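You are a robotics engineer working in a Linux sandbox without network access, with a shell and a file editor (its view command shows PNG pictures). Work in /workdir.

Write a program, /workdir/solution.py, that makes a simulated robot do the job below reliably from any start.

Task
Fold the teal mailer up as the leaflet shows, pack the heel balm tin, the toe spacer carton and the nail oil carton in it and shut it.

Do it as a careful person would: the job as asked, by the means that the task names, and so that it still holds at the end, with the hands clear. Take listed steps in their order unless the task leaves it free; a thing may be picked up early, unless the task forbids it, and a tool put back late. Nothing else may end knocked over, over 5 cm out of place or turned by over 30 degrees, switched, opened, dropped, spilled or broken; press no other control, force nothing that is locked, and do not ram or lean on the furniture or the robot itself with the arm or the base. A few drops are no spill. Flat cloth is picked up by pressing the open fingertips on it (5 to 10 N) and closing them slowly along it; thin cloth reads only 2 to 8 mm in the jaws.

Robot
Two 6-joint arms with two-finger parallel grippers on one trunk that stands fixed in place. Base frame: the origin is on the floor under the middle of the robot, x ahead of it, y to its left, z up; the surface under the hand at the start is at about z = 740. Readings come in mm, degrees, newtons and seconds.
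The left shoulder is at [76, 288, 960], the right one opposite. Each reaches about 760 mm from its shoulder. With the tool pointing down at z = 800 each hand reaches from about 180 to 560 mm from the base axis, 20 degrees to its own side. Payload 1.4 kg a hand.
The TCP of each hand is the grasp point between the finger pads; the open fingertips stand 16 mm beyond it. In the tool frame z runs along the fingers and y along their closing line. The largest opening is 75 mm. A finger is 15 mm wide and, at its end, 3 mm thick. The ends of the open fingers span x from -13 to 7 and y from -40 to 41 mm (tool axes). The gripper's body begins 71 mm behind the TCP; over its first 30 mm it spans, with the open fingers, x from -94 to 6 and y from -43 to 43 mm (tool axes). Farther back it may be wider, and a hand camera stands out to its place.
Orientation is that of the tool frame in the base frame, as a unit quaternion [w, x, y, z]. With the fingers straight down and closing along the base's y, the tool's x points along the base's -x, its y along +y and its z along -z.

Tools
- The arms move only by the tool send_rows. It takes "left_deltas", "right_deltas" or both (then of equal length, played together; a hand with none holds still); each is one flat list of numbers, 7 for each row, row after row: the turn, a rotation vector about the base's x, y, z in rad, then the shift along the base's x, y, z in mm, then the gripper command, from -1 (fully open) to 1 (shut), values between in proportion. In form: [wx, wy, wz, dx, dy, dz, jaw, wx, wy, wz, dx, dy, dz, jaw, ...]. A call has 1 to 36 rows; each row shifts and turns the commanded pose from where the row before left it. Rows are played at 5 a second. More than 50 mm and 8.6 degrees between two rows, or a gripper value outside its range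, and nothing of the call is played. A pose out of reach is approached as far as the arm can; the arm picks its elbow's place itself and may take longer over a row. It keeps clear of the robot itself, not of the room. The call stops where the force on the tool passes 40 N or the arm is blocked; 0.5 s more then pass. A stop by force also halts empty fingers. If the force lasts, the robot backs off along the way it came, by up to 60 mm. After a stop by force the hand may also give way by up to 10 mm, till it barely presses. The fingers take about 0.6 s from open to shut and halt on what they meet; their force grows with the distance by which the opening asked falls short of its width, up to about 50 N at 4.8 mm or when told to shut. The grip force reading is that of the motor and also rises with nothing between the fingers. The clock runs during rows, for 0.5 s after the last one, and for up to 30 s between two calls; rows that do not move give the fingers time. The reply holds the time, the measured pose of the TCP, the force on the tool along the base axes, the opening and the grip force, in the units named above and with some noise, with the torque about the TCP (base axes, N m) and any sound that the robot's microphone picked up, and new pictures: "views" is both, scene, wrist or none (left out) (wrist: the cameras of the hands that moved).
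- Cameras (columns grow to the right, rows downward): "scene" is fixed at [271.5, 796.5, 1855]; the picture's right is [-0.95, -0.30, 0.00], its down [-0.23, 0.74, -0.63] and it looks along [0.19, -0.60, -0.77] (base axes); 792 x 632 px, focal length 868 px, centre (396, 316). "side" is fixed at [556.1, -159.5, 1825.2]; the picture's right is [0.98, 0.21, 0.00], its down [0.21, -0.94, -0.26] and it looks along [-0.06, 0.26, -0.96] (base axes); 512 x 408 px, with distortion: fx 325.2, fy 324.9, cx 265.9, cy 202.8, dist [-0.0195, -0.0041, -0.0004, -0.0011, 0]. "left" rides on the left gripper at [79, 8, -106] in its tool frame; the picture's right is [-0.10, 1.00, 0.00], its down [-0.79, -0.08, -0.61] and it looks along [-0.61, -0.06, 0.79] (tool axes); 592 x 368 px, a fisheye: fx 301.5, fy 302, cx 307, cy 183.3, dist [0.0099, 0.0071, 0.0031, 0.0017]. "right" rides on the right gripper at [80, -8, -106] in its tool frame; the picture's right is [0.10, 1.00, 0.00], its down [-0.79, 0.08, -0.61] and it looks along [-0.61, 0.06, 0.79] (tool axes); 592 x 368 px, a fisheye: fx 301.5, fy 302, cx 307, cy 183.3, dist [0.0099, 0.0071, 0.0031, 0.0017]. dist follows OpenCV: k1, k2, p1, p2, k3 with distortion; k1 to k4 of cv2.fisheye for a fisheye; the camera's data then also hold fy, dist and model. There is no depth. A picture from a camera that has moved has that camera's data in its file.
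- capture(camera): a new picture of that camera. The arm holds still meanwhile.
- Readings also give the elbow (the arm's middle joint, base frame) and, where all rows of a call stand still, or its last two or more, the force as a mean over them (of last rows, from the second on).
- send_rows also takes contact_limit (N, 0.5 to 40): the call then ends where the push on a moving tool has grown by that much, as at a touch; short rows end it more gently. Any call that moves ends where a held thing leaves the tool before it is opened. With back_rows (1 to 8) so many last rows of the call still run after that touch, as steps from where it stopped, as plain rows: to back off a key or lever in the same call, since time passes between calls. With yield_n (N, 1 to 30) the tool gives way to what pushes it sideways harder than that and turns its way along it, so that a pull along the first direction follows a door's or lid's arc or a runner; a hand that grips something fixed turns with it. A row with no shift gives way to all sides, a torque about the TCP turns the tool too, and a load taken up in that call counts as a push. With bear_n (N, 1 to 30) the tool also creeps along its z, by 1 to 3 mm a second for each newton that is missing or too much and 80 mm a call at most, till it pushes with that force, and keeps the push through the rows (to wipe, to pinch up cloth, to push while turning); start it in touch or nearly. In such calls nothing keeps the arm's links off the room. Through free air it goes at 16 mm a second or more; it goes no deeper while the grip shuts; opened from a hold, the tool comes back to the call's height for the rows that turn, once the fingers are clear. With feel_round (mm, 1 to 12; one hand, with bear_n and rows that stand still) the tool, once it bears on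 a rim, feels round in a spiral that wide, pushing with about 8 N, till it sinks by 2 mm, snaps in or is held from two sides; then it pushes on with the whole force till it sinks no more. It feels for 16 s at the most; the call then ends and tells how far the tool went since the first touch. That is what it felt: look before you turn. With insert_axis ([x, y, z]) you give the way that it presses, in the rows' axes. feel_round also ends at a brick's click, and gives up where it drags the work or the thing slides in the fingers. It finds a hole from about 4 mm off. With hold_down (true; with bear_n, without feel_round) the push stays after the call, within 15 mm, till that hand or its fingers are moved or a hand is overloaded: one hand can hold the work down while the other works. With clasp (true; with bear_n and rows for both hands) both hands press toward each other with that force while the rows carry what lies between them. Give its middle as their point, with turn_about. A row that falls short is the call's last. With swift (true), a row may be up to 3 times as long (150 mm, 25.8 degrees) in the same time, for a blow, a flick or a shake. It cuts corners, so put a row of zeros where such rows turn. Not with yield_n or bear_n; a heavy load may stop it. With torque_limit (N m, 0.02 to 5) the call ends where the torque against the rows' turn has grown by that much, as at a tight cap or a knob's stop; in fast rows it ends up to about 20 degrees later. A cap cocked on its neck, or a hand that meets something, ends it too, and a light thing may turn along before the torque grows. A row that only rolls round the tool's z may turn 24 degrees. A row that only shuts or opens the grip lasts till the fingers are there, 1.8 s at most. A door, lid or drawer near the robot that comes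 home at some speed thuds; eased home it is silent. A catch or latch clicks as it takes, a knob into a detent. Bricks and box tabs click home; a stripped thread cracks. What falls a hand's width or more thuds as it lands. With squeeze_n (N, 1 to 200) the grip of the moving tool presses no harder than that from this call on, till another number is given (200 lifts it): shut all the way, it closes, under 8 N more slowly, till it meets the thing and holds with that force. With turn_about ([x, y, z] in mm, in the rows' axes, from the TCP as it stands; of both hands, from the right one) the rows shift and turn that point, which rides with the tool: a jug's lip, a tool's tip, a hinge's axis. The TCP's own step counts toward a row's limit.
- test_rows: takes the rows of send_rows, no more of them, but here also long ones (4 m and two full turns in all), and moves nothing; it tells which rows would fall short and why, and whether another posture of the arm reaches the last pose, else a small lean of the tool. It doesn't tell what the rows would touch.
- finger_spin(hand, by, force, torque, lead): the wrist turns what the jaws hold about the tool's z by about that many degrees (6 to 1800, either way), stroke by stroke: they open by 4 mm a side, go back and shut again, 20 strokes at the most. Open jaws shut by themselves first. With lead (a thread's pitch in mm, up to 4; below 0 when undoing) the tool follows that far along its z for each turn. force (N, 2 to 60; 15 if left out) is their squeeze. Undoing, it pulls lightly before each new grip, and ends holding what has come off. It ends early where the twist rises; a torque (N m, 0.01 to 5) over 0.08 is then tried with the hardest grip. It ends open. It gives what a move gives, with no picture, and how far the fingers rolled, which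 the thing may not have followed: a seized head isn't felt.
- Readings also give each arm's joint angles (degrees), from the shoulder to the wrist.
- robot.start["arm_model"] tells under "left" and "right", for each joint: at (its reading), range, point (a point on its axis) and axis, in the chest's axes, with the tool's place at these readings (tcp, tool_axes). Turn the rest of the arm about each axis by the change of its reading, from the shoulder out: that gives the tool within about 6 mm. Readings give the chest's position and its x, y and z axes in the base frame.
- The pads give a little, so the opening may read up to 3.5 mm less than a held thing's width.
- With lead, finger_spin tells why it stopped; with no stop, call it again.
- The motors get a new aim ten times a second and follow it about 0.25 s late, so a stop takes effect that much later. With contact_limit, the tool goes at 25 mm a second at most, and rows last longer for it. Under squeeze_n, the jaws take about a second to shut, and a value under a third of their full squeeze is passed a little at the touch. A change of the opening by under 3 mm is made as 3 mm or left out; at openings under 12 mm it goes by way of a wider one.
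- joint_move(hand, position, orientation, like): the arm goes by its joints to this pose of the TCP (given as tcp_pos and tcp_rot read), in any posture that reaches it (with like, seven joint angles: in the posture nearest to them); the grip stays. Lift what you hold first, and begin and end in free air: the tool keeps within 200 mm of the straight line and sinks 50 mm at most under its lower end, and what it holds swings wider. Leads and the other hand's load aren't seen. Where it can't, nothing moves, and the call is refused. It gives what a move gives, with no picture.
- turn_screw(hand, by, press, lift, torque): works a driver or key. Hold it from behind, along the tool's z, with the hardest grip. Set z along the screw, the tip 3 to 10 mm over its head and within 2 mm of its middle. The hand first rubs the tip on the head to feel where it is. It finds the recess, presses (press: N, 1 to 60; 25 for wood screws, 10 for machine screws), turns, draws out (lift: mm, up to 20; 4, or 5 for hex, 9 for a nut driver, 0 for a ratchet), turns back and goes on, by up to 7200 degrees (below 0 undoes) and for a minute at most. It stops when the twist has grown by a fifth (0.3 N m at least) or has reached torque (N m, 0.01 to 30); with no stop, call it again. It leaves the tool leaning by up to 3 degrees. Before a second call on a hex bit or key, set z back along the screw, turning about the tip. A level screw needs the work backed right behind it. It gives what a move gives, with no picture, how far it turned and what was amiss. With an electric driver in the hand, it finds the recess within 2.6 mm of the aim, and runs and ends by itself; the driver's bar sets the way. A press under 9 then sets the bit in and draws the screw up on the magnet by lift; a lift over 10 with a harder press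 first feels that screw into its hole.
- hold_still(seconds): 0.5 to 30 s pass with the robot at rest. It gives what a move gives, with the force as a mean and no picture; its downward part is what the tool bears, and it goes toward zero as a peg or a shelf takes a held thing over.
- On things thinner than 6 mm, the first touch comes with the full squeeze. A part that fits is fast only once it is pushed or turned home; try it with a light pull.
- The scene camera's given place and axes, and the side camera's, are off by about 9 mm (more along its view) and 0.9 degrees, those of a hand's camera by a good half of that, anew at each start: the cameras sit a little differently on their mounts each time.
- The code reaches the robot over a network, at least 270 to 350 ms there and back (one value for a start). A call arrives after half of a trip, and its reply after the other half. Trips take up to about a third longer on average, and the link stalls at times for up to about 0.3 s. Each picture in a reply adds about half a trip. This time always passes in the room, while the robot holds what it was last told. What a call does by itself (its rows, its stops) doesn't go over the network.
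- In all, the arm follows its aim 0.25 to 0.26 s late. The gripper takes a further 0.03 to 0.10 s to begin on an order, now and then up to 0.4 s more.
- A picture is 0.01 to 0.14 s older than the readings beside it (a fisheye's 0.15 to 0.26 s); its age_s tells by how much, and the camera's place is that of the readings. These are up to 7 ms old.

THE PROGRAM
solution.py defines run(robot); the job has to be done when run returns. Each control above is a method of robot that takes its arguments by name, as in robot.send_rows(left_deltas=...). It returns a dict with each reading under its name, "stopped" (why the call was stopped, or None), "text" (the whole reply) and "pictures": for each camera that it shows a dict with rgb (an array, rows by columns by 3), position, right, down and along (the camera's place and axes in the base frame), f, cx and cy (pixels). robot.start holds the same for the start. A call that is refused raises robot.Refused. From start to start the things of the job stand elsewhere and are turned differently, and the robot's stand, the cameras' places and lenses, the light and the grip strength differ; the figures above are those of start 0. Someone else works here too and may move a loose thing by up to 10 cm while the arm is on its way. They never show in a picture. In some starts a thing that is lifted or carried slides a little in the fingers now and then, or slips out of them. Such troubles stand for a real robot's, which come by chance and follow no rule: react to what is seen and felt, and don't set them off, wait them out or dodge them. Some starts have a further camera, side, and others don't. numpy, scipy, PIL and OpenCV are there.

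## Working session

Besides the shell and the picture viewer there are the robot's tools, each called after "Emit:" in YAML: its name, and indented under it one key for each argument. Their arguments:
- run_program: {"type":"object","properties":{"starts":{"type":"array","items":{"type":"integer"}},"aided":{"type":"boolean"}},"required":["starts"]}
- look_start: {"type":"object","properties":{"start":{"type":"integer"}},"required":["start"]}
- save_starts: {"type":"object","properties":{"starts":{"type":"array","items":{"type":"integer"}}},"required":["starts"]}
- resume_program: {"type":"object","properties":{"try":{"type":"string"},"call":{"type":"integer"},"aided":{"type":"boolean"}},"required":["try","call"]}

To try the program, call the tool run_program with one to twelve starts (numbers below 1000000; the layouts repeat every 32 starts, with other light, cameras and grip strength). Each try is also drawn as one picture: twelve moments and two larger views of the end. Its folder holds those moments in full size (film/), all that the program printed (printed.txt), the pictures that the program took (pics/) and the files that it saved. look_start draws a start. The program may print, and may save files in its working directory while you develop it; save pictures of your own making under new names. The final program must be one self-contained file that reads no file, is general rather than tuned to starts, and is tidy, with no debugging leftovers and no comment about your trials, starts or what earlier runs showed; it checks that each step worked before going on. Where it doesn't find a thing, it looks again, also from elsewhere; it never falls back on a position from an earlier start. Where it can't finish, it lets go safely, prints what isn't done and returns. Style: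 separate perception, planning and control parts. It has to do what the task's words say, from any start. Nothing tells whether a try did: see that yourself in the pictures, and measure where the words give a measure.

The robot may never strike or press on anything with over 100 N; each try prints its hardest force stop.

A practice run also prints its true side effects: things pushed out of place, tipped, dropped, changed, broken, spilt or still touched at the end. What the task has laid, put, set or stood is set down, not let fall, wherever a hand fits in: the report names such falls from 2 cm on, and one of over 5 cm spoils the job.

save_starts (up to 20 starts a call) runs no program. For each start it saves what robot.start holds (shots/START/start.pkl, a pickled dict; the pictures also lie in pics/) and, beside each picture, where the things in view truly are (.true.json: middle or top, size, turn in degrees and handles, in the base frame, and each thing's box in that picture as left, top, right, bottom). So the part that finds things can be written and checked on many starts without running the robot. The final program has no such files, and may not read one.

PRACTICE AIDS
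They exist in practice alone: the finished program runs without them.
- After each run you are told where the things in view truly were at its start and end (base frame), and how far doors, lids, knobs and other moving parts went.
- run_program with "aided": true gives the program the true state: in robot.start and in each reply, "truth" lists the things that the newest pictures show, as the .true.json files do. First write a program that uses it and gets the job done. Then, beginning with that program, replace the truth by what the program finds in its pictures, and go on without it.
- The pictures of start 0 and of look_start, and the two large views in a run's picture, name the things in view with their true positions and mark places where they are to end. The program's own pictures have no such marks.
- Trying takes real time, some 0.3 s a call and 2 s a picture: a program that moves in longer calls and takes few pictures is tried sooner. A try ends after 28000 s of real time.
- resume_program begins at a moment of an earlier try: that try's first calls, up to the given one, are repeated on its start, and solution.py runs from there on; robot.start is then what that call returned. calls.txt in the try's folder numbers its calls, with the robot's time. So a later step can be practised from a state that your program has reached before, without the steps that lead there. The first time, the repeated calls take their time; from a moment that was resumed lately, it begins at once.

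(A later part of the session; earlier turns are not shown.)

```bash
cd /workdir && cat src/56_moves2.py && cat src/42_sight2.py
```

```text
class Load:
    """An item between the right hand's fingers; `flip` is the camera's azimuth in the item's frame."""

    def __init__(self, item, flip, lean, tilt):
        self.item, self.flip, self.lean, self.tilt = item, flip, lean, tilt
        self.width = 2 * item.half[1]

    def way(self, spot, azimuth, more_lean=0., more_tilt=0., **more):
        """The waypoint at which the lowest corner of the fingertips is level with a spot between them."""
        lean, tilt = self.lean + more_lean, self.tilt + more_tilt
        return Way(spot + .5 * self.width * abs(sin(tilt)) * Z, leaning(azimuth, lean, tilt),
                   vec(7. * np.tanh(self.lean / 5.), 0., 16.), **more)


@tunable(lean=(-15, -12, 45), swing=(-100, 0, 100), distance=(230, 270, 360))
def hover(m, spot, lean, swing, distance):
    """Holds the right hand's camera over a spot on the table, with the open fingers beside it in the picture."""
    x, y, _ = shoulder('right') - spot
    R = leaning(np.degrees(np.arctan2(y, x)) + swing, lean, 0.)
    m.reach('right', Way(R @ (TIP - LENS - distance * ry(-14.) @ Z), R, TIP, OPEN, frame=spot * (X + Y)))


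def descend(m, *stages):
    """Goes down stage by stage, so that a hand that is caught on something does not wind up and then strike."""
    for ways in stages:
        m.check_down('right', 'the right hand', 12.)
        m.move('right', *ways)


@tunable(lean=(34, 38, 46), tilt=(-9, 0, 9), skew=(-16, 0, 16))
def pick_up(m, item, flip, lean, tilt, skew):
    """Takes a carton off its middle, so that it will lie farther back in the mailer than the fingers can go."""
    load, spot = Load(item, flip, lean, tilt), 9. * (not item.disc) * heading(flip)
    turn, origin = frame_of(item.place)
    sides = origin + (spot + np.outer((.5, -.5), load.width * heading(flip + 90.))) @ turn.T
    others = [block for block in m.blocks if block is not item]
    gap = min([33.] + [block.gap(sides).min() for block in others if block.top > item.bottom])
    spare = max(gap - 3., 8.)

    def gripping(height, **more):
        return load.way(spot + height * Z, flip + skew, frame=item.place, **more)

    m.reach('right', gripping(item.top + 45., opening=min(load.width + 30. + .5 * abs(skew), OPEN)))
    m.look_at(item)
    m.blocks = others
    descend(m, [gripping(item.top + 12., opening=min(load.width + spare + .5 * abs(skew), OPEN), step=12.)],
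            [gripping(item.bottom + 2., step=6.), Way(opening=load.width + min(spare, 12.), rows=2)], [TOUCH_DOWN])
    m.move('right', Way(opening=load.width, shut=True), still=6, squeeze=item.squeeze)
    held = m.width('right', load.width)
    load.width = min(item.size[1:], key=lambda width: abs(width - held))
    m.check_grip('right', load.width - 5., load.width + 5.)
    m.load = load
    m.move('right', Way(force=NO_FORCE), gripping(item.bottom + 20., step=8.), gripping(item.top + 45.))
    m.check_grip('right', load.width / 2, OPEN)


def room_to_take(m, item, place):
    """The room that there would be for taking an item, if the mailer stood at a place."""
    trial = Rehearsal(m)
    trial.box.place = place
    return tune(trial, pick_up, [dict(item=item, flip=flip) for flip in item.flips])[1]


def set_down(m, spot, rise, *axes, frame=None):
    load = m.load

    def over(height, **more):
        return load.way(spot + height * Z, *axes, frame=frame, **more)

    m.reach('right', over(rise, shut=True))
    if frame is None:
        m.look('right')
    m.check_grip('right', load.width / 2, OPEN)
    descend(m, [over(rise - 10.), over(55., step=15.)], [over(25., step=15.)], [over(2., step=6.), TOUCH_DOWN])
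    m.load = None
    m.move('right', Way(force=-Z, opening=load.width + 8., shut=False, rows=3), over(25., force=NO_FORCE, step=8.),
           over(rise))


@tunable(u=(-9, -4, 2), shift=(-3, 0, 3), swing=(-12, 0, 12), more_lean=(-12, -4, 12), more_tilt=(-15, 0, 15))
def put_in(m, v, facing, u, shift, swing, more_lean, more_tilt):
    """Sets the load down on the mailer's base, with the camera toward the azimuth `facing`."""
    set_down(m, vec(u, v + shift, CARD), 95., facing + swing, more_lean, more_tilt)


@tunable(**dict(pick_up.limits, lean=(-15, 38, 49)), **put_in.limits)
def pack(m, item, flip, lean, tilt, skew, **placing):
    pick_up(m, item, flip, lean, tilt, skew)
    put_in(m, **placing)


@tunable(lean=(0, 20, 42), swing=(-40, 0, 40))
def draw_board(m, board, distance, lean, swing):
    """Draws the board toward the right shoulder, with the shut fingertips on a bare spot of it."""
    turn, origin = frame_of(board.place)
    home = unit((shoulder('right') - origin) * (X + Y)) @ turn
    R = leaning(np.degrees(np.arctan2(home[1], home[0])) + swing, lean, 0.)
    spots = np.array(list(itertools.product(*np.linspace(16. - board.half, board.half - 16., 25).T, [board.top])))
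    room = np.min([block.gap(origin + (spots - 5 * home) @ turn.T) for block in m.blocks if block is not board], 0)
    spot = spots[np.argmax(np.minimum(room, 22.) + .05 * spots @ home - .1 * np.abs(spots @ np.cross(home, Z)))]

    def touching(shift, **more):
        return Way(spot + shift, R, tip_corner(R, -Z), 0., frame=board.place, **more)

    m.reach('right', touching(60 * Z))
    m.look_at(board)
    descend(m, [touching(25 * Z, step=12.)], [touching(-2 * Z, step=5.)],
            [Way(force=-12 * Z), touching(distance * home, force=6 * home - 12 * Z, step=5.), Way(rows=2)])
    m.push_home('right', turn @ home @ rz(m.box.place[2]))
    lift_off(m, 'right')


def clamping(m, name, spot, approach, camera, folds, **more):
    """The waypoint with a finger on each face of a panel, both pointing to an azimuth of the flat blank."""
    R, p = (part[INDEX[name]] for part in panel_frames(m.box.folded(folds).angles))
    y, z = camera * R[:, 2], R @ heading(approach)
    return Way(R @ vec(*spot, 0.) + p, np.c_[np.cross(y, z), y, z], TIP, folds=folds, **more)


def hold_tuck(m, side, camera, lean, along):
    """Clamps the upright tuck; gives the function for the waypoints that move it."""
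    def holding(folds, **more):
        return clamping(m, 'tuck', (274., side * along), 180. + side * lean, side * camera, folds, **more)

    def as_it_stands():
        return Way(holding({}).at, holding({'lid': max(m.box['lid'] + m.box['tuck'], -3.), 'tuck': 0.}).R)

    hand, grip = FLANK[side], as_it_stands()
    m.reach(hand, Way(grip.at - 62 * grip.R[:, 2], grip.R, TIP, 50., touch={'tuck': ANYHOW, 'lid': ANYHOW}))
    m.look(hand)
    grip = as_it_stands()
    m.move(hand, Way(grip.at - 50 * grip.R[:, 2], grip.R), Way(grip.at, step=12.), Way(opening=4., rows=4),
           Way(shut=True), still=2, squeeze=HARDEST_GRIP)
    m.check_grip(hand, .3, 9.)
    m.move(hand, holding({'lid': 0., 'tuck': 0.}, force=-6 * Z))
    return holding


@tunable(lean=(0, 50, 65), along=(25, 52, 68), **sweep_limits((1, 40, 200), (-53, 0, 252)))
def fold_wing(m, side, camera, lean, along, angle, **postures):
    """One hand holds the lid by its tuck, the other folds a wing so far over that it stays square."""
    hold_tuck(m, -side, camera, lean, along)
    spot = vec(196., side * 133.)
    sweep(m, side, FLANK[side] + ' wing', (spot, spot), 170., angle, postures, brace=.5)
    m.park(FLANK[side])
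    open_and_leave(m, FLANK[-side])
    m.park(FLANK[-side])


@tunable(lean=(-20, 50, 60), along=(-30, -17, 50), lid=(-22, -22, -8))
def fold_tuck(m, side, camera, lean, along, lid, angle):
    """Turns the clamped tuck over while bearing down on the mailer through the lid."""
    hand, holding = FLANK[side], hold_tuck(m, side, camera, lean, along)
    m.move(hand, *(holding({'tuck': a, 'lid': lid * min(a / 30., 1.)}, force=-10 * Z)
                   for a in np.linspace(0., angle, 9)), still=2)
    rest = rest_after(angle)
    m.move(hand, *(holding({'tuck': a, 'lid': lid * (a - rest) / (angle - rest)}, force=-8 * Z)
                   for a in np.linspace(angle, rest, 5)[1:]))
    open_and_leave(m, hand)


def astride_lid(m, fork, name, spot, lid, tuck, tilt, opening, force, step=6.):
    """The waypoint with a fork's outer finger on a spot of the tuck, or its inner one on a spot of the lid."""
    folds = {'lid': lid, 'tuck': tuck}
    at, normal = m.box.folded(folds).on_panel(name, *spot)
    finger = fork.outer if name == 'tuck' else fork.inner
    return Way(at - CARD / 2 * normal, fork.axes(tilt), finger(opening), opening, folds=folds, force=force * normal,
               step=step)


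def lid_at_rest(m):
    """The angles of the untouched lid and its tuck.  The cameras see the tuck nearly edge on, and may misjudge it."""
    return {'lid': m.box['lid'], 'tuck': np.clip(m.box['tuck'], 50., 75.)}


def reach_over_lid(m, hand, way, opening):
    m.reach(hand, Way(way.at + 35 * Z, way.R, way.point, opening, touch={'tuck': ANYHOW, 'lid': ANYHOW}))
    m.look(hand)


@tunable(lean=(-35, -20, 20), along=(-40, 15, 55), tilt=(-12, -5, 10))
def bend_lid(m, side, camera, lean, along, tilt):
    """With a finger on either side of the tuck's crease, draws the lid so far over that it stays half shut."""
    hand, fork = FLANK[side], Fork('front', camera, lean, 0.)
    on_tuck, pressing = (partial(astride_lid, m, fork, name, (u, along)) for name, u in (('tuck', 264.), ('lid', 224.)))
    reach_over_lid(m, hand, on_tuck(*lid_at_rest(m).values(), tilt, 32., 0.), 32.)
    lid, tuck = lid_at_rest(m).values()
    m.move(hand, on_tuck(lid, tuck, tilt, 32., 0.), on_tuck(lid + .3 * (32. - lid), 85., tilt, 32., 3.),
           on_tuck(32., 95., tilt, 32., 3.))
    m.move(hand, pressing(42., 85., tilt, 36., 3.), pressing(60., 70., tilt, 45., 3.),
           pressing(80., 70., tilt, 45., 4.), still=2)
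    m.move(hand, pressing(62., 70., tilt, 45., 2.), pressing(rest_after(80.), 65., tilt, 45., 0.))
    lift_off(m, hand)


def crease_moment(angle, rest):
    """What it takes, in N mm, to hold the lid's or the tuck's crease at an angle."""
    return 25. + 3.9 * (angle - max(rest, rest_after(angle)))


@tunable(lean=(-15, 22, 35), along=(-45, 22, 45), stop_u=(-10, 13, 25), stop_v=(0, 48, 50), stop_camera=(40, 159, 200))
def lead_tuck_in(m, side, camera, lean, along, stop_u, stop_v, stop_camera):
    """One finger leads the tuck into the mailer, which the other hand stops; the second follows on the lid.

    A half shut lid hardly bears against the finger: it is let dip while the tuck folds, and rise again.
    """
    hand, other, fork = FLANK[side], FLANK[-side], Fork('front', camera, lean, 0.)
    on_tuck, pressing = (partial(astride_lid, m, fork, name, (u, along)) for name, u in (('tuck', 276.), ('lid', 224.)))
    reach_over_lid(m, hand, on_tuck(*lid_at_rest(m).values(), 40., 46., 0.), 46.)
    rest = lid_at_rest(m)
    half_shut = rest['lid'] > 36.

    def leading(lid, tuck, tilt, opening=46.):
        way = on_tuck(lid, tuck, tilt, opening, 0., 10.)
        box = m.box.folded(way.folds)
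        arms = [box.on_panel('tuck', 276., along)[0] - box.on_panel('lid', u, along)[0] for u in (124.7, 244.)]
        fx, fz = np.linalg.solve([(arm[2], -arm[0]) for arm in arms],
                                 [-1.9 * crease_moment(lid, rest['lid']), -crease_moment(tuck, rest['tuck'])])
        way.force = vec(fx, 0., fz) * (.6 if half_shut else 1.)
        return way

    def stop():
        return m.box.on_panel('back', 110., along)[0] + CARD / 2 * X

    stages = [(lid, rest['tuck'] + more) for lid, more in ((8, 12), (25, 20), (46, 26)) if lid > 1.25 * rest['lid']]
    m.move(hand, on_tuck(*rest.values(), 40., 46., 0., 10.), *(leading(*stage, 40.) for stage in stages))
    R = posture(stop_u, -side * stop_v, -side * stop_camera)
    m.reach(other, Way(stop() + 25 * X + 30 * Z, R, tip_corner(R, -X), 0., touch={'back': FROM_OUTSIDE}))
    m.look(other)
    if m.box['lid'] < 34.:
        m.box.angles = m.box.folded(rest).angles
        raise Trouble('the lid does not follow the finger')
    m.move(other, Way(stop() + 20 * X), Way(stop() + 2 * X, step=6.))
    if half_shut:
        dip = min(rest['lid'] + 17., 70.)
        m.move(hand, leading(dip - 7., rest['tuck'] + 8., 40.), leading(dip, 78., 44.), leading(dip - 4., 90., 48.),
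               leading(49., 104., 50.), brace=1.)
        m.look(other)
        m.move(hand, leading(50., 120., 54.), leading(56., 122., 56.), brace=1.)
    else:
        m.move(hand, leading(53., 102., 50.), leading(57., 118., 56.), brace=1.)
    m.move(hand, leading(64., 120., 57., 38.), leading(70., 114., 55., 34.), brace=1.)
    m.move(hand, pressing(74., 104., 35., 34., 3.), pressing(80., 98., 20., 45., 4.), brace=1.)
    m.move(other, Way(stop() + 25 * X + 30 * Z))
    m.move(hand, pressing(85., 94., 20., 45., 5.), still=1)
    lift_off(m, hand)
    m.move(hand, Way(opening=OPEN, rows=4), Way(m.here(hand)[0] + 45 * Z, step=15.))


@tunable(v=(-45, 0, 45), lean_u=(-40, -10, 30), lean_v=(-40, 0, 40), camera=(60, 180, 300))
def press_lid(m, hand, v, lean_u, lean_v, camera, push):
    """Presses the lid down until it is level with the walls."""
    def pushing(folds, force):
        return fingertip_on(m, 'lid', 226., v, folds, posture(lean_u, lean_v, camera), force, step=6.)

    shut = {'back': 90.5, 'lid': 91., 'tuck': 88.5, 'left wing': 90., 'right wing': 90.}
    reach_over_lid(m, hand, pushing({}, 0.), 0.)
    m.move(hand, pushing({}, 0.), pushing(shut, 8.), pushing(shut, push), still=2)
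    m.push_home(hand, -Z, 24.)
    m.check_down(hand, 'the lid', 7.)
    lift_off(m, hand)
    m.confirm(hand, shut)


def fingertips_in(picture, predicted):
    """Column and row of the two dark fingertips near where they are predicted, or None."""
    light, found = picture.rgb.max(2), []
    for column, row in np.round(predicted).astype(int):
        window = light[row - 32:row + 48, column - 40:column + 41]
        dark = window < 1.35 * np.percentile(window[-8:], 12) + 22.
        _, labels = cv2.connectedComponents(dark.astype(np.uint8))
        finger = labels == np.argmax(np.bincount(labels[-1], dark[-1]))
        widths = finger.sum(1)
        top = int(np.argmax(widths >= 2))
        if not (0 < top < 60 and 7 <= widths[top + 8] <= 15 and 14 <= widths[top + 19] <= 27):
            return None
        found.append((column - 40 + np.nonzero(finger[top:top + 3])[1].mean(), row - 32 + top))
    return np.array(found)


# Groups of creases, and by how much they may differ from what was meant.
MISHAPS = [(('front',), [(-18,), (18,)]),
           (('back', 'lid', 'tuck'),
            [(0, 0, 0), (-12, 22, 0), (-25, 50, -20), (-45, 55, -20), (0, 80, 0), (8, -20, 0)]),
           *(([f'{flank} outer', f'{flank} top', f'{flank} inner'],
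              [(0, 40, -40), (-20, 20, 20), (20, -20, -20), (-20, -60, -60)]) for flank in SIDE)]


class Sight:
    """Keeps an estimate of the cameras, the arms' offsets and the mailer up to date (a Kalman filter)."""

    def __init__(self):
        self.doubt = np.zeros(ANGLES.stop)
        self.doubt[MOUNT['scene']] = 5., 5., 9., .7, .7, .7
        for hand in SIDE:
            self.doubt[MOUNT[hand]] = 3., 3., 5.5, .4, .4, .4
            self.doubt[OFFSET[hand]] = 1., 1.3, 1.7, 2.5, 2.5, 3.
            self.doubt[PLAY[hand]] = .25, .35, .35, .45, .45, .45
        self.mean, self.covariance = np.zeros(ANGLES.stop), np.diag(self.doubt ** 2)
        self.joints = None

    def calibrate_mount(self, picture):
        """Takes the place of the open fingertips in a hand's picture into account."""
        hand = picture.camera
        states = self.mean + np.vstack([np.zeros(len(self.mean)), .01 * np.eye(len(self.mean))])
        *_, p, R = forward(hand, picture.joints[hand] + joint_offsets(states, hand))
        tips = p[:, None] + np.array([(6.5, 39.2, 13.7), (6.5, -39.2, 13.7)]) @ transposed(R)
        pixels = picture.project(states, tips).reshape(len(states), 4)
        found = fingertips_in(picture, pixels[0].reshape(2, 2))
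        if found is None:
            return
        H = 100. * (pixels[1:] - pixels[0]).T
        gain = self.covariance @ H.T @ np.linalg.inv(H @ self.covariance @ H.T + .8 * np.eye(4))
        self.mean += gain @ (found.ravel() - pixels[0])
        self.covariance -= gain @ H @ self.covariance

    def prepare(self, pictures):
        """Moves on to the time of new pictures; the passing offsets of an arm change with its posture."""
        kept, joints = np.where(self.doubt > 0., .999, 1.), pictures[0].joints
        for hand in self.joints or ():
            kept[PLAY[hand]] = np.exp(-np.abs(joints[hand] - self.joints[hand]).max() / 15.)
        self.mean, self.joints = self.mean * kept, joints
        self.covariance = self.covariance * np.outer(kept, kept) + np.diag((1. - kept ** 2) * self.doubt ** 2)
        for picture in pictures:
            picture.mask_robot(self.mean)

    def fit_from(self, pictures, box, place_doubt, angle_doubts, handicap=0.):
        mean, covariance = self.mean.copy(), self.covariance.copy()
        mean[PLACE], mean[ANGLES] = box.place, box.angles
        covariance[PLACE, PLACE] += np.diag(vec(1., 1., .3) ** 2) * place_doubt ** 2
        covariance[ANGLES, ANGLES] += np.diag(np.r_[0., angle_doubts[1:]] ** 2)
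        for name, angle in box.locked.items():
            i = ANGLES.start + INDEX[name]
            mean[i], covariance[i], covariance[:, i] = angle, 0., 0.
        fit = Fit(pictures, mean, root_of(covariance))
        fit.score -= handicap
        return fit

    def track(self, pictures, box, touched):
        """Finds the mailer from where it is expected; a fold that was just made may have failed."""
        before = self.mean[ANGLES]
        changed = np.abs(box.angles - before) > 4.
        doubts = np.where(changed, 9., np.where(before > 5., 3., 1.) * (1. if touched else .3))
        near = 7. if touched else 1.
        fits = [self.fit_from(pictures, box, near, doubts), self.fit_from(pictures, box, 25., doubts, 4.)]
        for i in np.nonzero(changed)[0]:
            best = max(fits, key=lambda fit: fit.score)
            for angle in {before[i], (before[i] + box.angles[i]) / 2, box.angles[i] - 18., box.angles[i] + 18.}:
                guess = Mailer(best.state[PLACE], np.where(changed, best.state[ANGLES], box.angles), box.locked)
                guess.angles[i] = angle
                fits.append(self.fit_from(pictures, guess, near, doubts, 4.))
        return max(fits, key=lambda fit: fit.score)

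    def rethink(self, pictures, box, fit):
        """Tries whether creases have given way that weren't meant to."""
        for names, changes in MISHAPS:
            if names[0] not in box.locked and self.mean[ANGLES][INDEX[names[0]]] + box[names[0]] > 20.:
                seen, doubts = Mailer(fit.state[PLACE], fit.state[ANGLES], box.locked), np.full(len(PANELS), 5.)
                doubts[[INDEX[name] for name in names]] = 12.
                guesses = [seen.folded({name: seen[name] + by for name, by in zip(names, change)})
                           for change in changes]
                fit = max(fit, *(self.fit_from(pictures, guess, 7., doubts, 6.) for guess in guesses),
                          key=lambda f: f.score)
        return fit

    def search(self, pictures, box):
        """Finds the mailer wherever it is, turned any way."""
        R, p = panel_frames(box.angles)
        middle = (apply(R[EDGE_PANEL], EDGE_POINT) + p[EDGE_PANEL]).mean(0)
        doubts, fits = np.where(box.angles > 5., 6., .3), []
        for x, y in strongest_spots(pictures, self.mean, 'teal', middle[2], 200, 2):
            guesses = [box.moved(vec(x, y, yaw) - rz(yaw) @ (middle * (X + Y))) for yaw in range(-180, 180, 20)]
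            rough = sorted((self.fit_from(pictures[:1], guess, 35., doubts) for guess in guesses),
                           key=lambda fit: -fit.score)
            fits += [self.fit_from(pictures, box.moved(fit.state[PLACE]), 20., doubts) for fit in rough[:3]]
        return max(fits, key=lambda fit: fit.score)

    def bears_out(self, pictures, box, folds):
        """Whether the pictures are explained about as well with some creases at these angles."""
        free, fixed = (self.fit_from(pictures, Mailer(box.place, box.angles, locked), 7., np.full(len(PANELS), 2.))
                       for locked in (box.locked, {**box.locked, **folds}))
        return fixed.score > free.score - 12.

    def update(self, pictures, box, touched):
        """Brings the mailer's place and angles in line with new pictures; tells whether they show it."""
        first = self.joints is None
        self.prepare(pictures)
        fit = self.search(pictures, box) if first else self.track(pictures, box, touched)
        if fit.agreement < .9 and touched:
            fit = self.rethink(pictures, box, fit)
        if fit.agreement < .65:
            found = self.search(pictures, box)
            again = self.track(pictures, box.moved(found.state[PLACE]), True)
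            fit = max(fit, found, again, key=lambda f: f.score + 8. * (f is fit))
        if fit.agreement < .45:
            return False
        self.mean, self.covariance = fit.state, fit.covariance()
        box.place, box.angles = self.mean[PLACE].copy(), self.mean[ANGLES].copy()
        return True
```

```bash
cd /workdir && ls runs | grep 106; ls runs/106_start259; cat runs/106_start259/printed.txt; sed -n 195,300p runs/106_start259/calls.txt | cut -c1-220; cat mk.sh; ls dev
```

```text
106_start252
106_start253
106_start254
106_start255
106_start256
106_start257
106_start258
106_start259
106_start260
106_start261
106_start262
106_start263
calls.txt
film
film.png
pics
printed.txt
solution.py
lock the left side wall: the tabs do not click home
lock the left side wall: the tabs do not click home
Not done: lock the left side wall, pack the heel balm tin, pack the toe spacer carton, pack the nail oil carton, bend the left wing, bend the right wing, bend the tuck, shut the lid
195 469.1 s send_rows
196 471.4 s send_rows
197 473.5 s send_rows
198 479.0 s send_rows
199 481.0 s send_rows
200 482.8 s send_rows
201 484.4 s send_rows
202 487.7 s send_rows
203 489.8 s send_rows
204 491.4 s send_rows
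205 491.8 s capture
206 492.4 s capture
207 492.9 s capture
208 497.7 s send_rows
209 500.2 s send_rows
210 503.6 s send_rows
211 506.3 s send_rows
212 506.8 s capture
213 507.4 s capture
214 510.0 s send_rows
215 511.7 s send_rows
216 513.5 s send_rows
217 515.2 s send_rows
218 519.9 s send_rows
219 522.7 s send_rows
220 523.0 s capture
221 523.6 s capture
222 524.1 s capture
223 530.3 s send_rows
224 530.7 s capture
225 531.2 s capture
226 534.7 s send_rows
227 536.9 s send_rows
228 539.8 s send_rows
229 545.0 s send_rows
230 547.2 s send_rows
231 548.9 s send_rows
232 552.2 s send_rows
233 555.8 s send_rows
234 557.5 s send_rows
235 561.1 s send_rows
236 564.4 s send_rows
237 566.1 s send_rows
238 570.0 s send_rows
239 574.2 s send_rows
240 575.9 s send_rows
241 579.9 s send_rows
242 583.0 s send_rows
243 584.5 s send_rows
244 586.4 s send_rows
245 588.5 s send_rows
246 590.5 s send_rows
247 592.4 s send_rows
248 596.1 s send_rows
249 600.0 s send_rows
250 600.4 s capture
251 601.0 s capture
252 601.5 s capture
253 612.0 s send_rows
254 612.4 s capture
255 612.9 s capture
256 617.3 s send_rows
257 619.1 s send_rows
258 620.3 s send_rows
259 621.4 s send_rows
260 624.5 s send_rows
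261 624.9 s capture
262 625.5 s capture
263 628.6 s send_rows
264 631.3 s send_rows
265 633.3 s send_rows
266 639.1 s send_rows
267 640.8 s send_rows
268 642.5 s send_rows
269 645.7 s send_rows
270 648.8 s send_rows
271 650.4 s send_rows
272 654.2 s send_rows
273 657.7 s send_rows
274 659.4 s send_rows
275 663.2 s send_rows
276 666.9 s send_rows
277 668.7 s send_rows
278 672.5 s send_rows
279 675.6 s send_rows
280 677.0 s send_rows
281 679.3 s send_rows
282 681.2 s send_rows
283 683.4 s send_rows
284 685.3 s send_rows
285 688.8 s send_rows
286 692.7 s send_rows
287 693.1 s capture
288 693.8 s capture
289 694.3 s capture
290 704.9 s send_rows
291 705.3 s capture
292 705.9 s capture
293 710.3 s send_rows
294 712.2 s send_rows
295 713.2 s send_rows
296 714.3 s send_rows
297 718.4 s send_rows
298 718.9 s capture
299 719.5 s capture
300 721.7 s send_rows
# usage: sh mk.sh 'python settings'
cd /workdir; cat src/[0-8]*.py dev/harness.py | sed 's/^        if fit.agreement < .45:/        self.fit = fit\n&/' > solution.py; printf '%s\n' "$1" >> solution.py; python3 -c "exec(open('solution.py').read())"
L.py
angles.py
bare.py
boardmoves.py
body.py
calls.py
cam.py
ctl0.py
dry.py
drydrop.py
drypack.py
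e1.py
e10.py
e11.py
e12.py
e13.py
e14.py
e15.py
e16.py
e17.py
e18.py
e19.py
e2.py
e20.py
e3.py
e4.py
e5.py
e6.py
e7.py
e8.py
e9.py
fake.py
fitplate.py
geo.py
harness.py
harness_old.py
holdstat.py
hpic.py
inbox.py
inbox2.py
kin.py
lay.py
lib0.py
liftstat.py
lookatstat.py
maps.py
mkfail.sh
model0.py
mont.py
off.py
packs.py
peek.py
peeks.sh
pic.py
pic2.py
pickroom.py
prep.txt
prys.py
purple.py
purple2.py
pv.py
r222.txt
refind.py
refit.py
relook.py
rl.py
runlib.py
sheet.py
shortstat.py
shut.py
slips.py
sub.py
t.py
t1.py
t2.py
t3.py
tinfit.py
top.py
tuckstat.py
viz.py
wingstat.py
x_items.py
x_lidmap.py
x_pin.py
x_pry.py
x_pry2.py
x_pry3.py
x_pry4.py
zfit.py
```

```bash
cd /workdir && cat dev/harness.py; ls runs/106_start259/pics | grep png | tr '\n' ' ' | cut -c1-3000; cat dev/r222.txt
```

```text
# ---- dev harness (appended to src) ----
import pickle, os, time, traceback, copy
np.set_printoptions(precision=1,suppress=True,linewidth=200)
TRUTH_NAME={'front':'front wall','back':'back wall','lid':'lid','tuck':'tuck'}
for _f in ('left','right'):
    TRUTH_NAME.update({f'{_f} front ear':f'{_f} front ear',f'{_f} back ear':f'{_f} back ear',f'{_f} outer':f'{_f} outer wall',f'{_f} top':f'{_f} wall top',f'{_f} inner':f'{_f} inner wall',f'{_f} wing':f'{_f} lid wing'})
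SHORT={n:''.join(w[0] for w in n.split()).upper() if ' ' in n else n[:2] for n in INDEX}
def truth_of(things):
    T={}
    for t in things: T.setdefault(t['name'],t)
    ang={n:T['teal mailer '+k]['now'] for n,k in TRUTH_NAME.items() if 'teal mailer '+k in T and 'now' in T['teal mailer '+k]}
    for k in T:
        if k.startswith('teal mailer tuck'): ang['tuck']=T[k]['now']
    place=None
    if 'teal mailer' in T:
        m=T['teal mailer']; A=[(0,0)];B=[m['centre'][:2]]
        for k,uv in (('front wall',(-61.5,0)),('back wall',(61.5,0)),('left outer wall',(0,103)),('right outer wall',(0,-103))):
            if 'teal mailer '+k in T: A.append(uv);B.append(T['teal mailer '+k]['pivot'][:2])
        A=np.array(A,float);B=np.array(B,float); yaw=m['yaw']+90.
        if len(A)>=4:
            a=A-A.mean(0);b=B-B.mean(0); y2=np.degrees(np.arctan2((a[:,0]*b[:,1]-a[:,1]*b[:,0]).sum(),(a*b).sum()))
            yaw=yaw+np.clip(wrap(y2-yaw),-.5,.5)
        c=B.mean(0)-rz(yaw)[:2,:2]@A.mean(0); place=vec(*c,wrap(yaw))
    return place,ang,T
DIG=0; THR=3
def fmt(ang,all=False): return ' '.join(f'{SHORT[n]}={a:.{DIG}f}' for n,a in ang.items() if all or abs(a)>1.5)

import io, builtins
LOG=[]
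def log(*a): LOG.append(' '.join(map(str,a)))
def print(*a):
    log(*a)
    if not (DROP and str(a[0]).startswith('pack the')): builtins.print(*a)
def ints(v): return '['+' '.join(f'{x:.0f}' for x in v)+']'
class Recorder:
    def __init__(s,robot,first): s.robot=robot; s.start=robot.start; s.calls=first; s.log=[]; s.Refused=robot.Refused; s.truth=[]
    def __getattr__(s,name):
        f=getattr(s.robot,name)
        def g(*a,**k):
            r=f(*a,**k); s.calls+=1
            s.log.append((s.calls,name,k,{x:y for x,y in r.items() if x!='pictures'},list(r.get('pictures',{}))))
            extra=[l for l in r.get('text','').split('\n') if not re.match(r'(time_s|left_|right_|chest|right joints|left joints|stops so far)',l)]
            if any(extra) and name in('send_rows','hold_still'): log('   TEXT',s.calls,str(extra)[:230])
            if r.get('pictures'): s.truth=list(r.get('truth',[]))+s.truth
            return r
        return g
class DevHands(Hands):
    def note(s,hand,tag):
        T,o=frame_of(s.box.place)
        log(f'      ~{s.robot.calls} {tag} {hand[0]} at',ints(s.here(hand)[0]),'short',ints(s.shortfall(hand)@T),'w',s.reading[hand+'_width'])
    def move(s,hand,*ways,**k):
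        snap=SNAP.get(CUR[0])
        if snap and SPLIT and len(ways)>1:
            for w in ways: s.move(hand,w,**k)
            return
        try: super().move(hand,*ways,**k)
        finally: s.note(hand,'move')
        if snap: s.photograph(*snap); s.compare('peek')
    def travel(s,hand,goal):
        s.travelling=True
        try: super().travel(hand,goal)
        finally: s.travelling=False; s.note(hand,'travel')
    def send(s,commands,**o):
        if DROP and s.load and 'right' in commands and DROPS[s.load.item.name]<DROP:
            c=commands['right']; L=s.load
            if not hasattr(L,'left'): L.left=int(np.random.default_rng(int(1000*s.reading['time_s'])).uniform(*DROPAT))
            k=L.left; L.left-=len(c)
            if k<len(c):
                DROPS[L.item.name]+=1; log(f'   DROP {L.item.name} row {k}/{len(c)}'); c=c+c[-1:]*3
                try: super().send({'right':c[:k]+[(p,R,1-2*min(L.width+10,75)/75) for p,R,_ in c[k:k+3]]})
                except Trouble: pass
                s.lose_load(); s.start_afresh('right'); raise Trouble('test drop')
        super().send(commands,**o)
    def photograph(s,*c): s.robot.truth=[]; return super().photograph(*c)
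    def compare(s,tag,before=None):
        place,ang,T=truth_of(s.robot.truth); b=s.box
        if place is None: return log(f'   [{s.robot.calls}] {tag}',ints(b.place),' '.join(f'{SHORT[n]}={b[n]:.0f}' for n in INDEX if before is None or abs(b[n]-before[INDEX[n]])>4))
        e=b.place-place; e[2]=wrap(e[2]); tilt=T['teal mailer'].get('tilt'); last=s.__dict__.setdefault('lastT',{})
        log(f'   [{s.robot.calls}] {tag}',ints(place),'err',ints(e),' '.join(f'{SHORT[n]}={a:.0f}({b[n]-a:+.0f})' for n,a in ang.items() if abs(a-last.get(n,0))>THR or (abs(b[n]-a)>6 and tag!='peek')),f'TILT {tilt}' if tilt else '')
        last.update({n:a for n,a in ang.items() if abs(a-last.get(n,0))>THR})
    def observe(s,*hands):
        before=s.sight.mean[ANGLES].copy(); exp=s.box.place.copy(); pre=_dumps(({k:v for k,v in s.sight.__dict__.items() if k!='fit'},s.box,s.touched,{k:v for k,v in s.reading.items() if k not in('pictures','truth')}))
        seen=s.seen=super().observe(*hands); LOOKS[s.robot.calls]=pre; d=s.box.place-exp
        s.compare('look '+''.join(h[0] for h in hands)+f' {s.sight.fit.agreement:.2f}'+('' if seen else ' UNSEEN')+(' moved'+ints(d) if np.abs(d).max()>6 else ''),before); return seen
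    def item_err(s,item,tag):
        T=truth_of(s.robot.truth)[2].get(item.name)
        FINDS.append((s.robot.calls,tag,item.name,item.place.copy(),(item.roll,item.bottom,item.handled),s.sight.mean.copy(),{k:v for k,v in s.reading.items() if k not in('pictures','truth')},T))
        log(f'   [{s.robot.calls}] {tag} {item.name[:4]}',ints(item.place),f'roll {item.roll} bot {item.bottom:.0f} q '+' '.join(f'{q:.2f}' for q in LASTQ[-4 if item.handled and tag!='look_at' else -1:]),*(['true',ints(T['centre']),T['yaw'],'tilt',T.get('tilt')] if T else []))
    def look_at(s,item):
        try: super().look_at(item)
        finally: s.item_err(item,'look_at')
LASTQ=[0]; _find_thing=find_thing
def find_thing(*a,**k):
    r=_find_thing(*a,**k); LASTQ.append(r[1]); return r
class Enough(Exception): pass
class DevJob(Job):
    def mark(s):
        m=s.m; MARKS[m.robot.calls]=_dumps(s)
    def steps(s):
        skip=bool(FROM)
        for name,done,advance in super().steps():
            skip=skip and not name.startswith(FROM)
            if skip: continue
            def go(name=name,advance=advance):
                s.mark()
                if STOP and name.startswith(STOP): raise Enough()
                s.count[name]+=1
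                if s.count[name]>MAXTRY: raise Enough()
                if not s.m.__dict__.get('seen',True): raise Enough()
                log(f'# {name} @{s.m.robot.calls} t={s.m.reading["time_s"]:.0f} real={time.time()-T0:.0f}'); advance()
            yield name,done,go
    def spot(s,item,*a,**k):
        r=super().spot(item,*a,**k); s.m.item_err(item,f'spot {r}'); return r
    def find_board(s,*a):
        super().find_board(*a); T=truth_of(s.m.robot.truth)[2].get('order board'); log(f'   board',ints(s.board.place),f'q {LASTQ[-1]:.2f}',*([ints(T['centre']),T['yaw']] if T else []))
    def attempt(s,move,options,least):
        c,room=tune(s.m,move,options); r=Rehearsal(s.m); move(r,**c); M=r.margins(); i=M.min(0).argmin()
        log(f' = {move.__name__} {COLS[i]}={room:.0f}@{M[:,i].argmin()}/{len(M)}{"" if room>=least else " REFUSED"}',' '.join(f'{k}={v:.0f}' if not isinstance(v,str) else v for k,v in c.items() if isinstance(v,(float,int,str,np.floating)))[:110],ints(c['route'][-1]) if len(c.get('route',())) else '')
        CUR[0]=move.__name__
        try:
            if room>=least: move(s.m,**c)
        finally: CUR[0]=None
        return room>=least
COLS=['Lik','Lbox','Ltab','Lblk','Ltrunk','Rik','Rbox','Rtab','Rblk','Rtrunk','arms']
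DROP=0; DROPAT=(5,26); DROPS=collections.Counter(); FINDS=[]; MARKS={}; LOOKS={}; CUR=[None]; SNAP={}; SPLIT=False; STOP=None; FROM=None; MAXTRY=7; T0=time.time(); RESUME=None
def _dumps(o):
    import sys,types
    mod=sys.modules.setdefault('solmod',types.ModuleType('solmod'))
    for k,v in list(globals().items()):
        if isinstance(v,(type,types.FunctionType)) and getattr(v,'__module__',None) in (globals().get('__name__'),'solmod','builtins',None) and getattr(v,'__qualname__','')==k:
            v.__module__='solmod'; setattr(mod,k,v)
    return pickle.dumps(o)
DevHands.__getstate__=lambda s:{**{k:v for k,v in s.__dict__.items() if k not in('robot','pictures')},'reading':{k:v for k,v in s.reading.items() if k not in('pictures','truth')}}
Sight.__getstate__=lambda s:{k:v for k,v in s.__dict__.items() if k!='fit'}
def run(robot):
    global T0; T0=time.time(); LOG.clear(); MARKS.clear(); LOOKS.clear()
    rec=Recorder(robot,RESUME[1] if RESUME else 0); job=None
    try:
        if RESUME:
            d=[x for x in os.listdir('/workdir/runs') if x.startswith(RESUME[0])][0]; _dumps(0)
            MARKS.update({k:v for k,v in pickle.load(open(f'/workdir/runs/{d}/marks.pkl','rb')).items() if k<=RESUME[1]})
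            job=pickle.loads(MARKS[RESUME[1]]); job.m.robot=rec; job.count.clear(); job.m.observe(*SIDE)
            if 'prepare' in globals(): prepare(job)
        else:
            m=DevHands(rec,Sight()); m.first_look(); job=DevJob(m)
        print('UNDONE',job.work()[:1])
    except Enough: print('stopped')
    except Exception: print(traceback.format_exc()[-900:])
    finally:
        print('wall',time.strftime('%H:%M:%S',time.gmtime(T0)),time.strftime('%H:%M:%S',time.gmtime()),'calls',rec.calls,'time',job and job.m.reading['time_s'],'real',round(time.time()-T0))
        for n,o in (('finds',FINDS),('marks',MARKS),('looks',LOOKS),('log',rec.log)): pickle.dump(o,open(n+'.pkl','wb'))
        open('trace.txt','w').write('\n'.join(LOG)+'\n')
000_left.png 000_right.png 000_scene.png 000_side.png 004_scene.png 005_left.png 006_right.png 007_scene.png 008_left.png 009_right.png 012_scene.png 013_left.png 040_scene.png 041_left.png 042_right.png 045_scene.png 046_left.png 057_scene.png 058_left.png 059_right.png 062_scene.png 063_left.png 073_scene.png 074_left.png 075_right.png 077_scene.png 078_left.png 087_scene.png 088_left.png 089_right.png 091_scene.png 092_right.png 097_scene.png 098_left.png 104_scene.png 105_left.png 106_right.png 108_scene.png 109_left.png 121_scene.png 122_left.png 123_right.png 125_scene.png 126_left.png 135_scene.png 136_left.png 137_right.png 139_scene.png 140_right.png 146_scene.png 147_left.png 152_scene.png 153_left.png 157_scene.png 158_left.png 159_right.png 164_scene.png 165_left.png 171_scene.png 172_right.png 176_scene.png 177_right.png 181_scene.png 182_left.png 183_right.png 185_scene.png 186_right.png 190_scene.png 191_left.png 192_right.png 194_scene.png 195_right.png 202_scene.png 203_left.png 204_right.png 206_scene.png 207_left.png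 208_right.png 210_scene.png 211_right.png 215_scene.png 216_left.png 217_right.png 219_scene.png 220_right.png 232_scene.png 233_left.png 234_right.png 239_scene.png 240_left.png 247_scene.png 248_left.png 249_right.png 251_scene.png 252_left.png 279_scene.png 280_left.png 281_right.png 283_scene.png 284_right.png 290_scene.png 291_left.png 317_scene.png 318_left.png 319_right.png 321_scene.png 322_right.png 328_scene.png 329_left.png 336_scene.png 337_left.png 338_right.png 340_scene.png 341_left.png 348_scene.png 349_left.png 350_right.png 352_scene.png 353_left.png 360_scene.png 361_left.png 362_right.png 364_scene.png 365_left.png 372_scene.png 373_left.png 374_right.png 376_scene.png 377_left.png 384_scene.png 385_left.png 386_right.png 388_scene.png 389_left.png 396_scene.png 397_left.png 398_right.png 400_scene.png 401_left.png 408_scene.png 409_left.png 410_right.png 412_scene.png 413_left.png 420_scene.png 421_left.png 422_right.png 424_scene.png 425_left.png 432_scene.png 433_left.png 434_right.png 436_scene.png 437_left.png 444_scene.png 445_left.png 446_right.png 448_scene.png 449_left.png 456_scene.png 457_left.png 458_right.png 460_scene.png 461_left.png 468_scene.png 469_left.png 470_right.png 472_scene.png 473_left.png 480_scene.png 481_left.png 482_right.png 487_scene.png 488_left.png 489_right.png 
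RESUME=('091_start222',349); FROM='shut'; THR=0.5
def prepare(job):
    m=job.m
    for h in SIDE: m.reading=m.robot.start; m.start_afresh(h)
```

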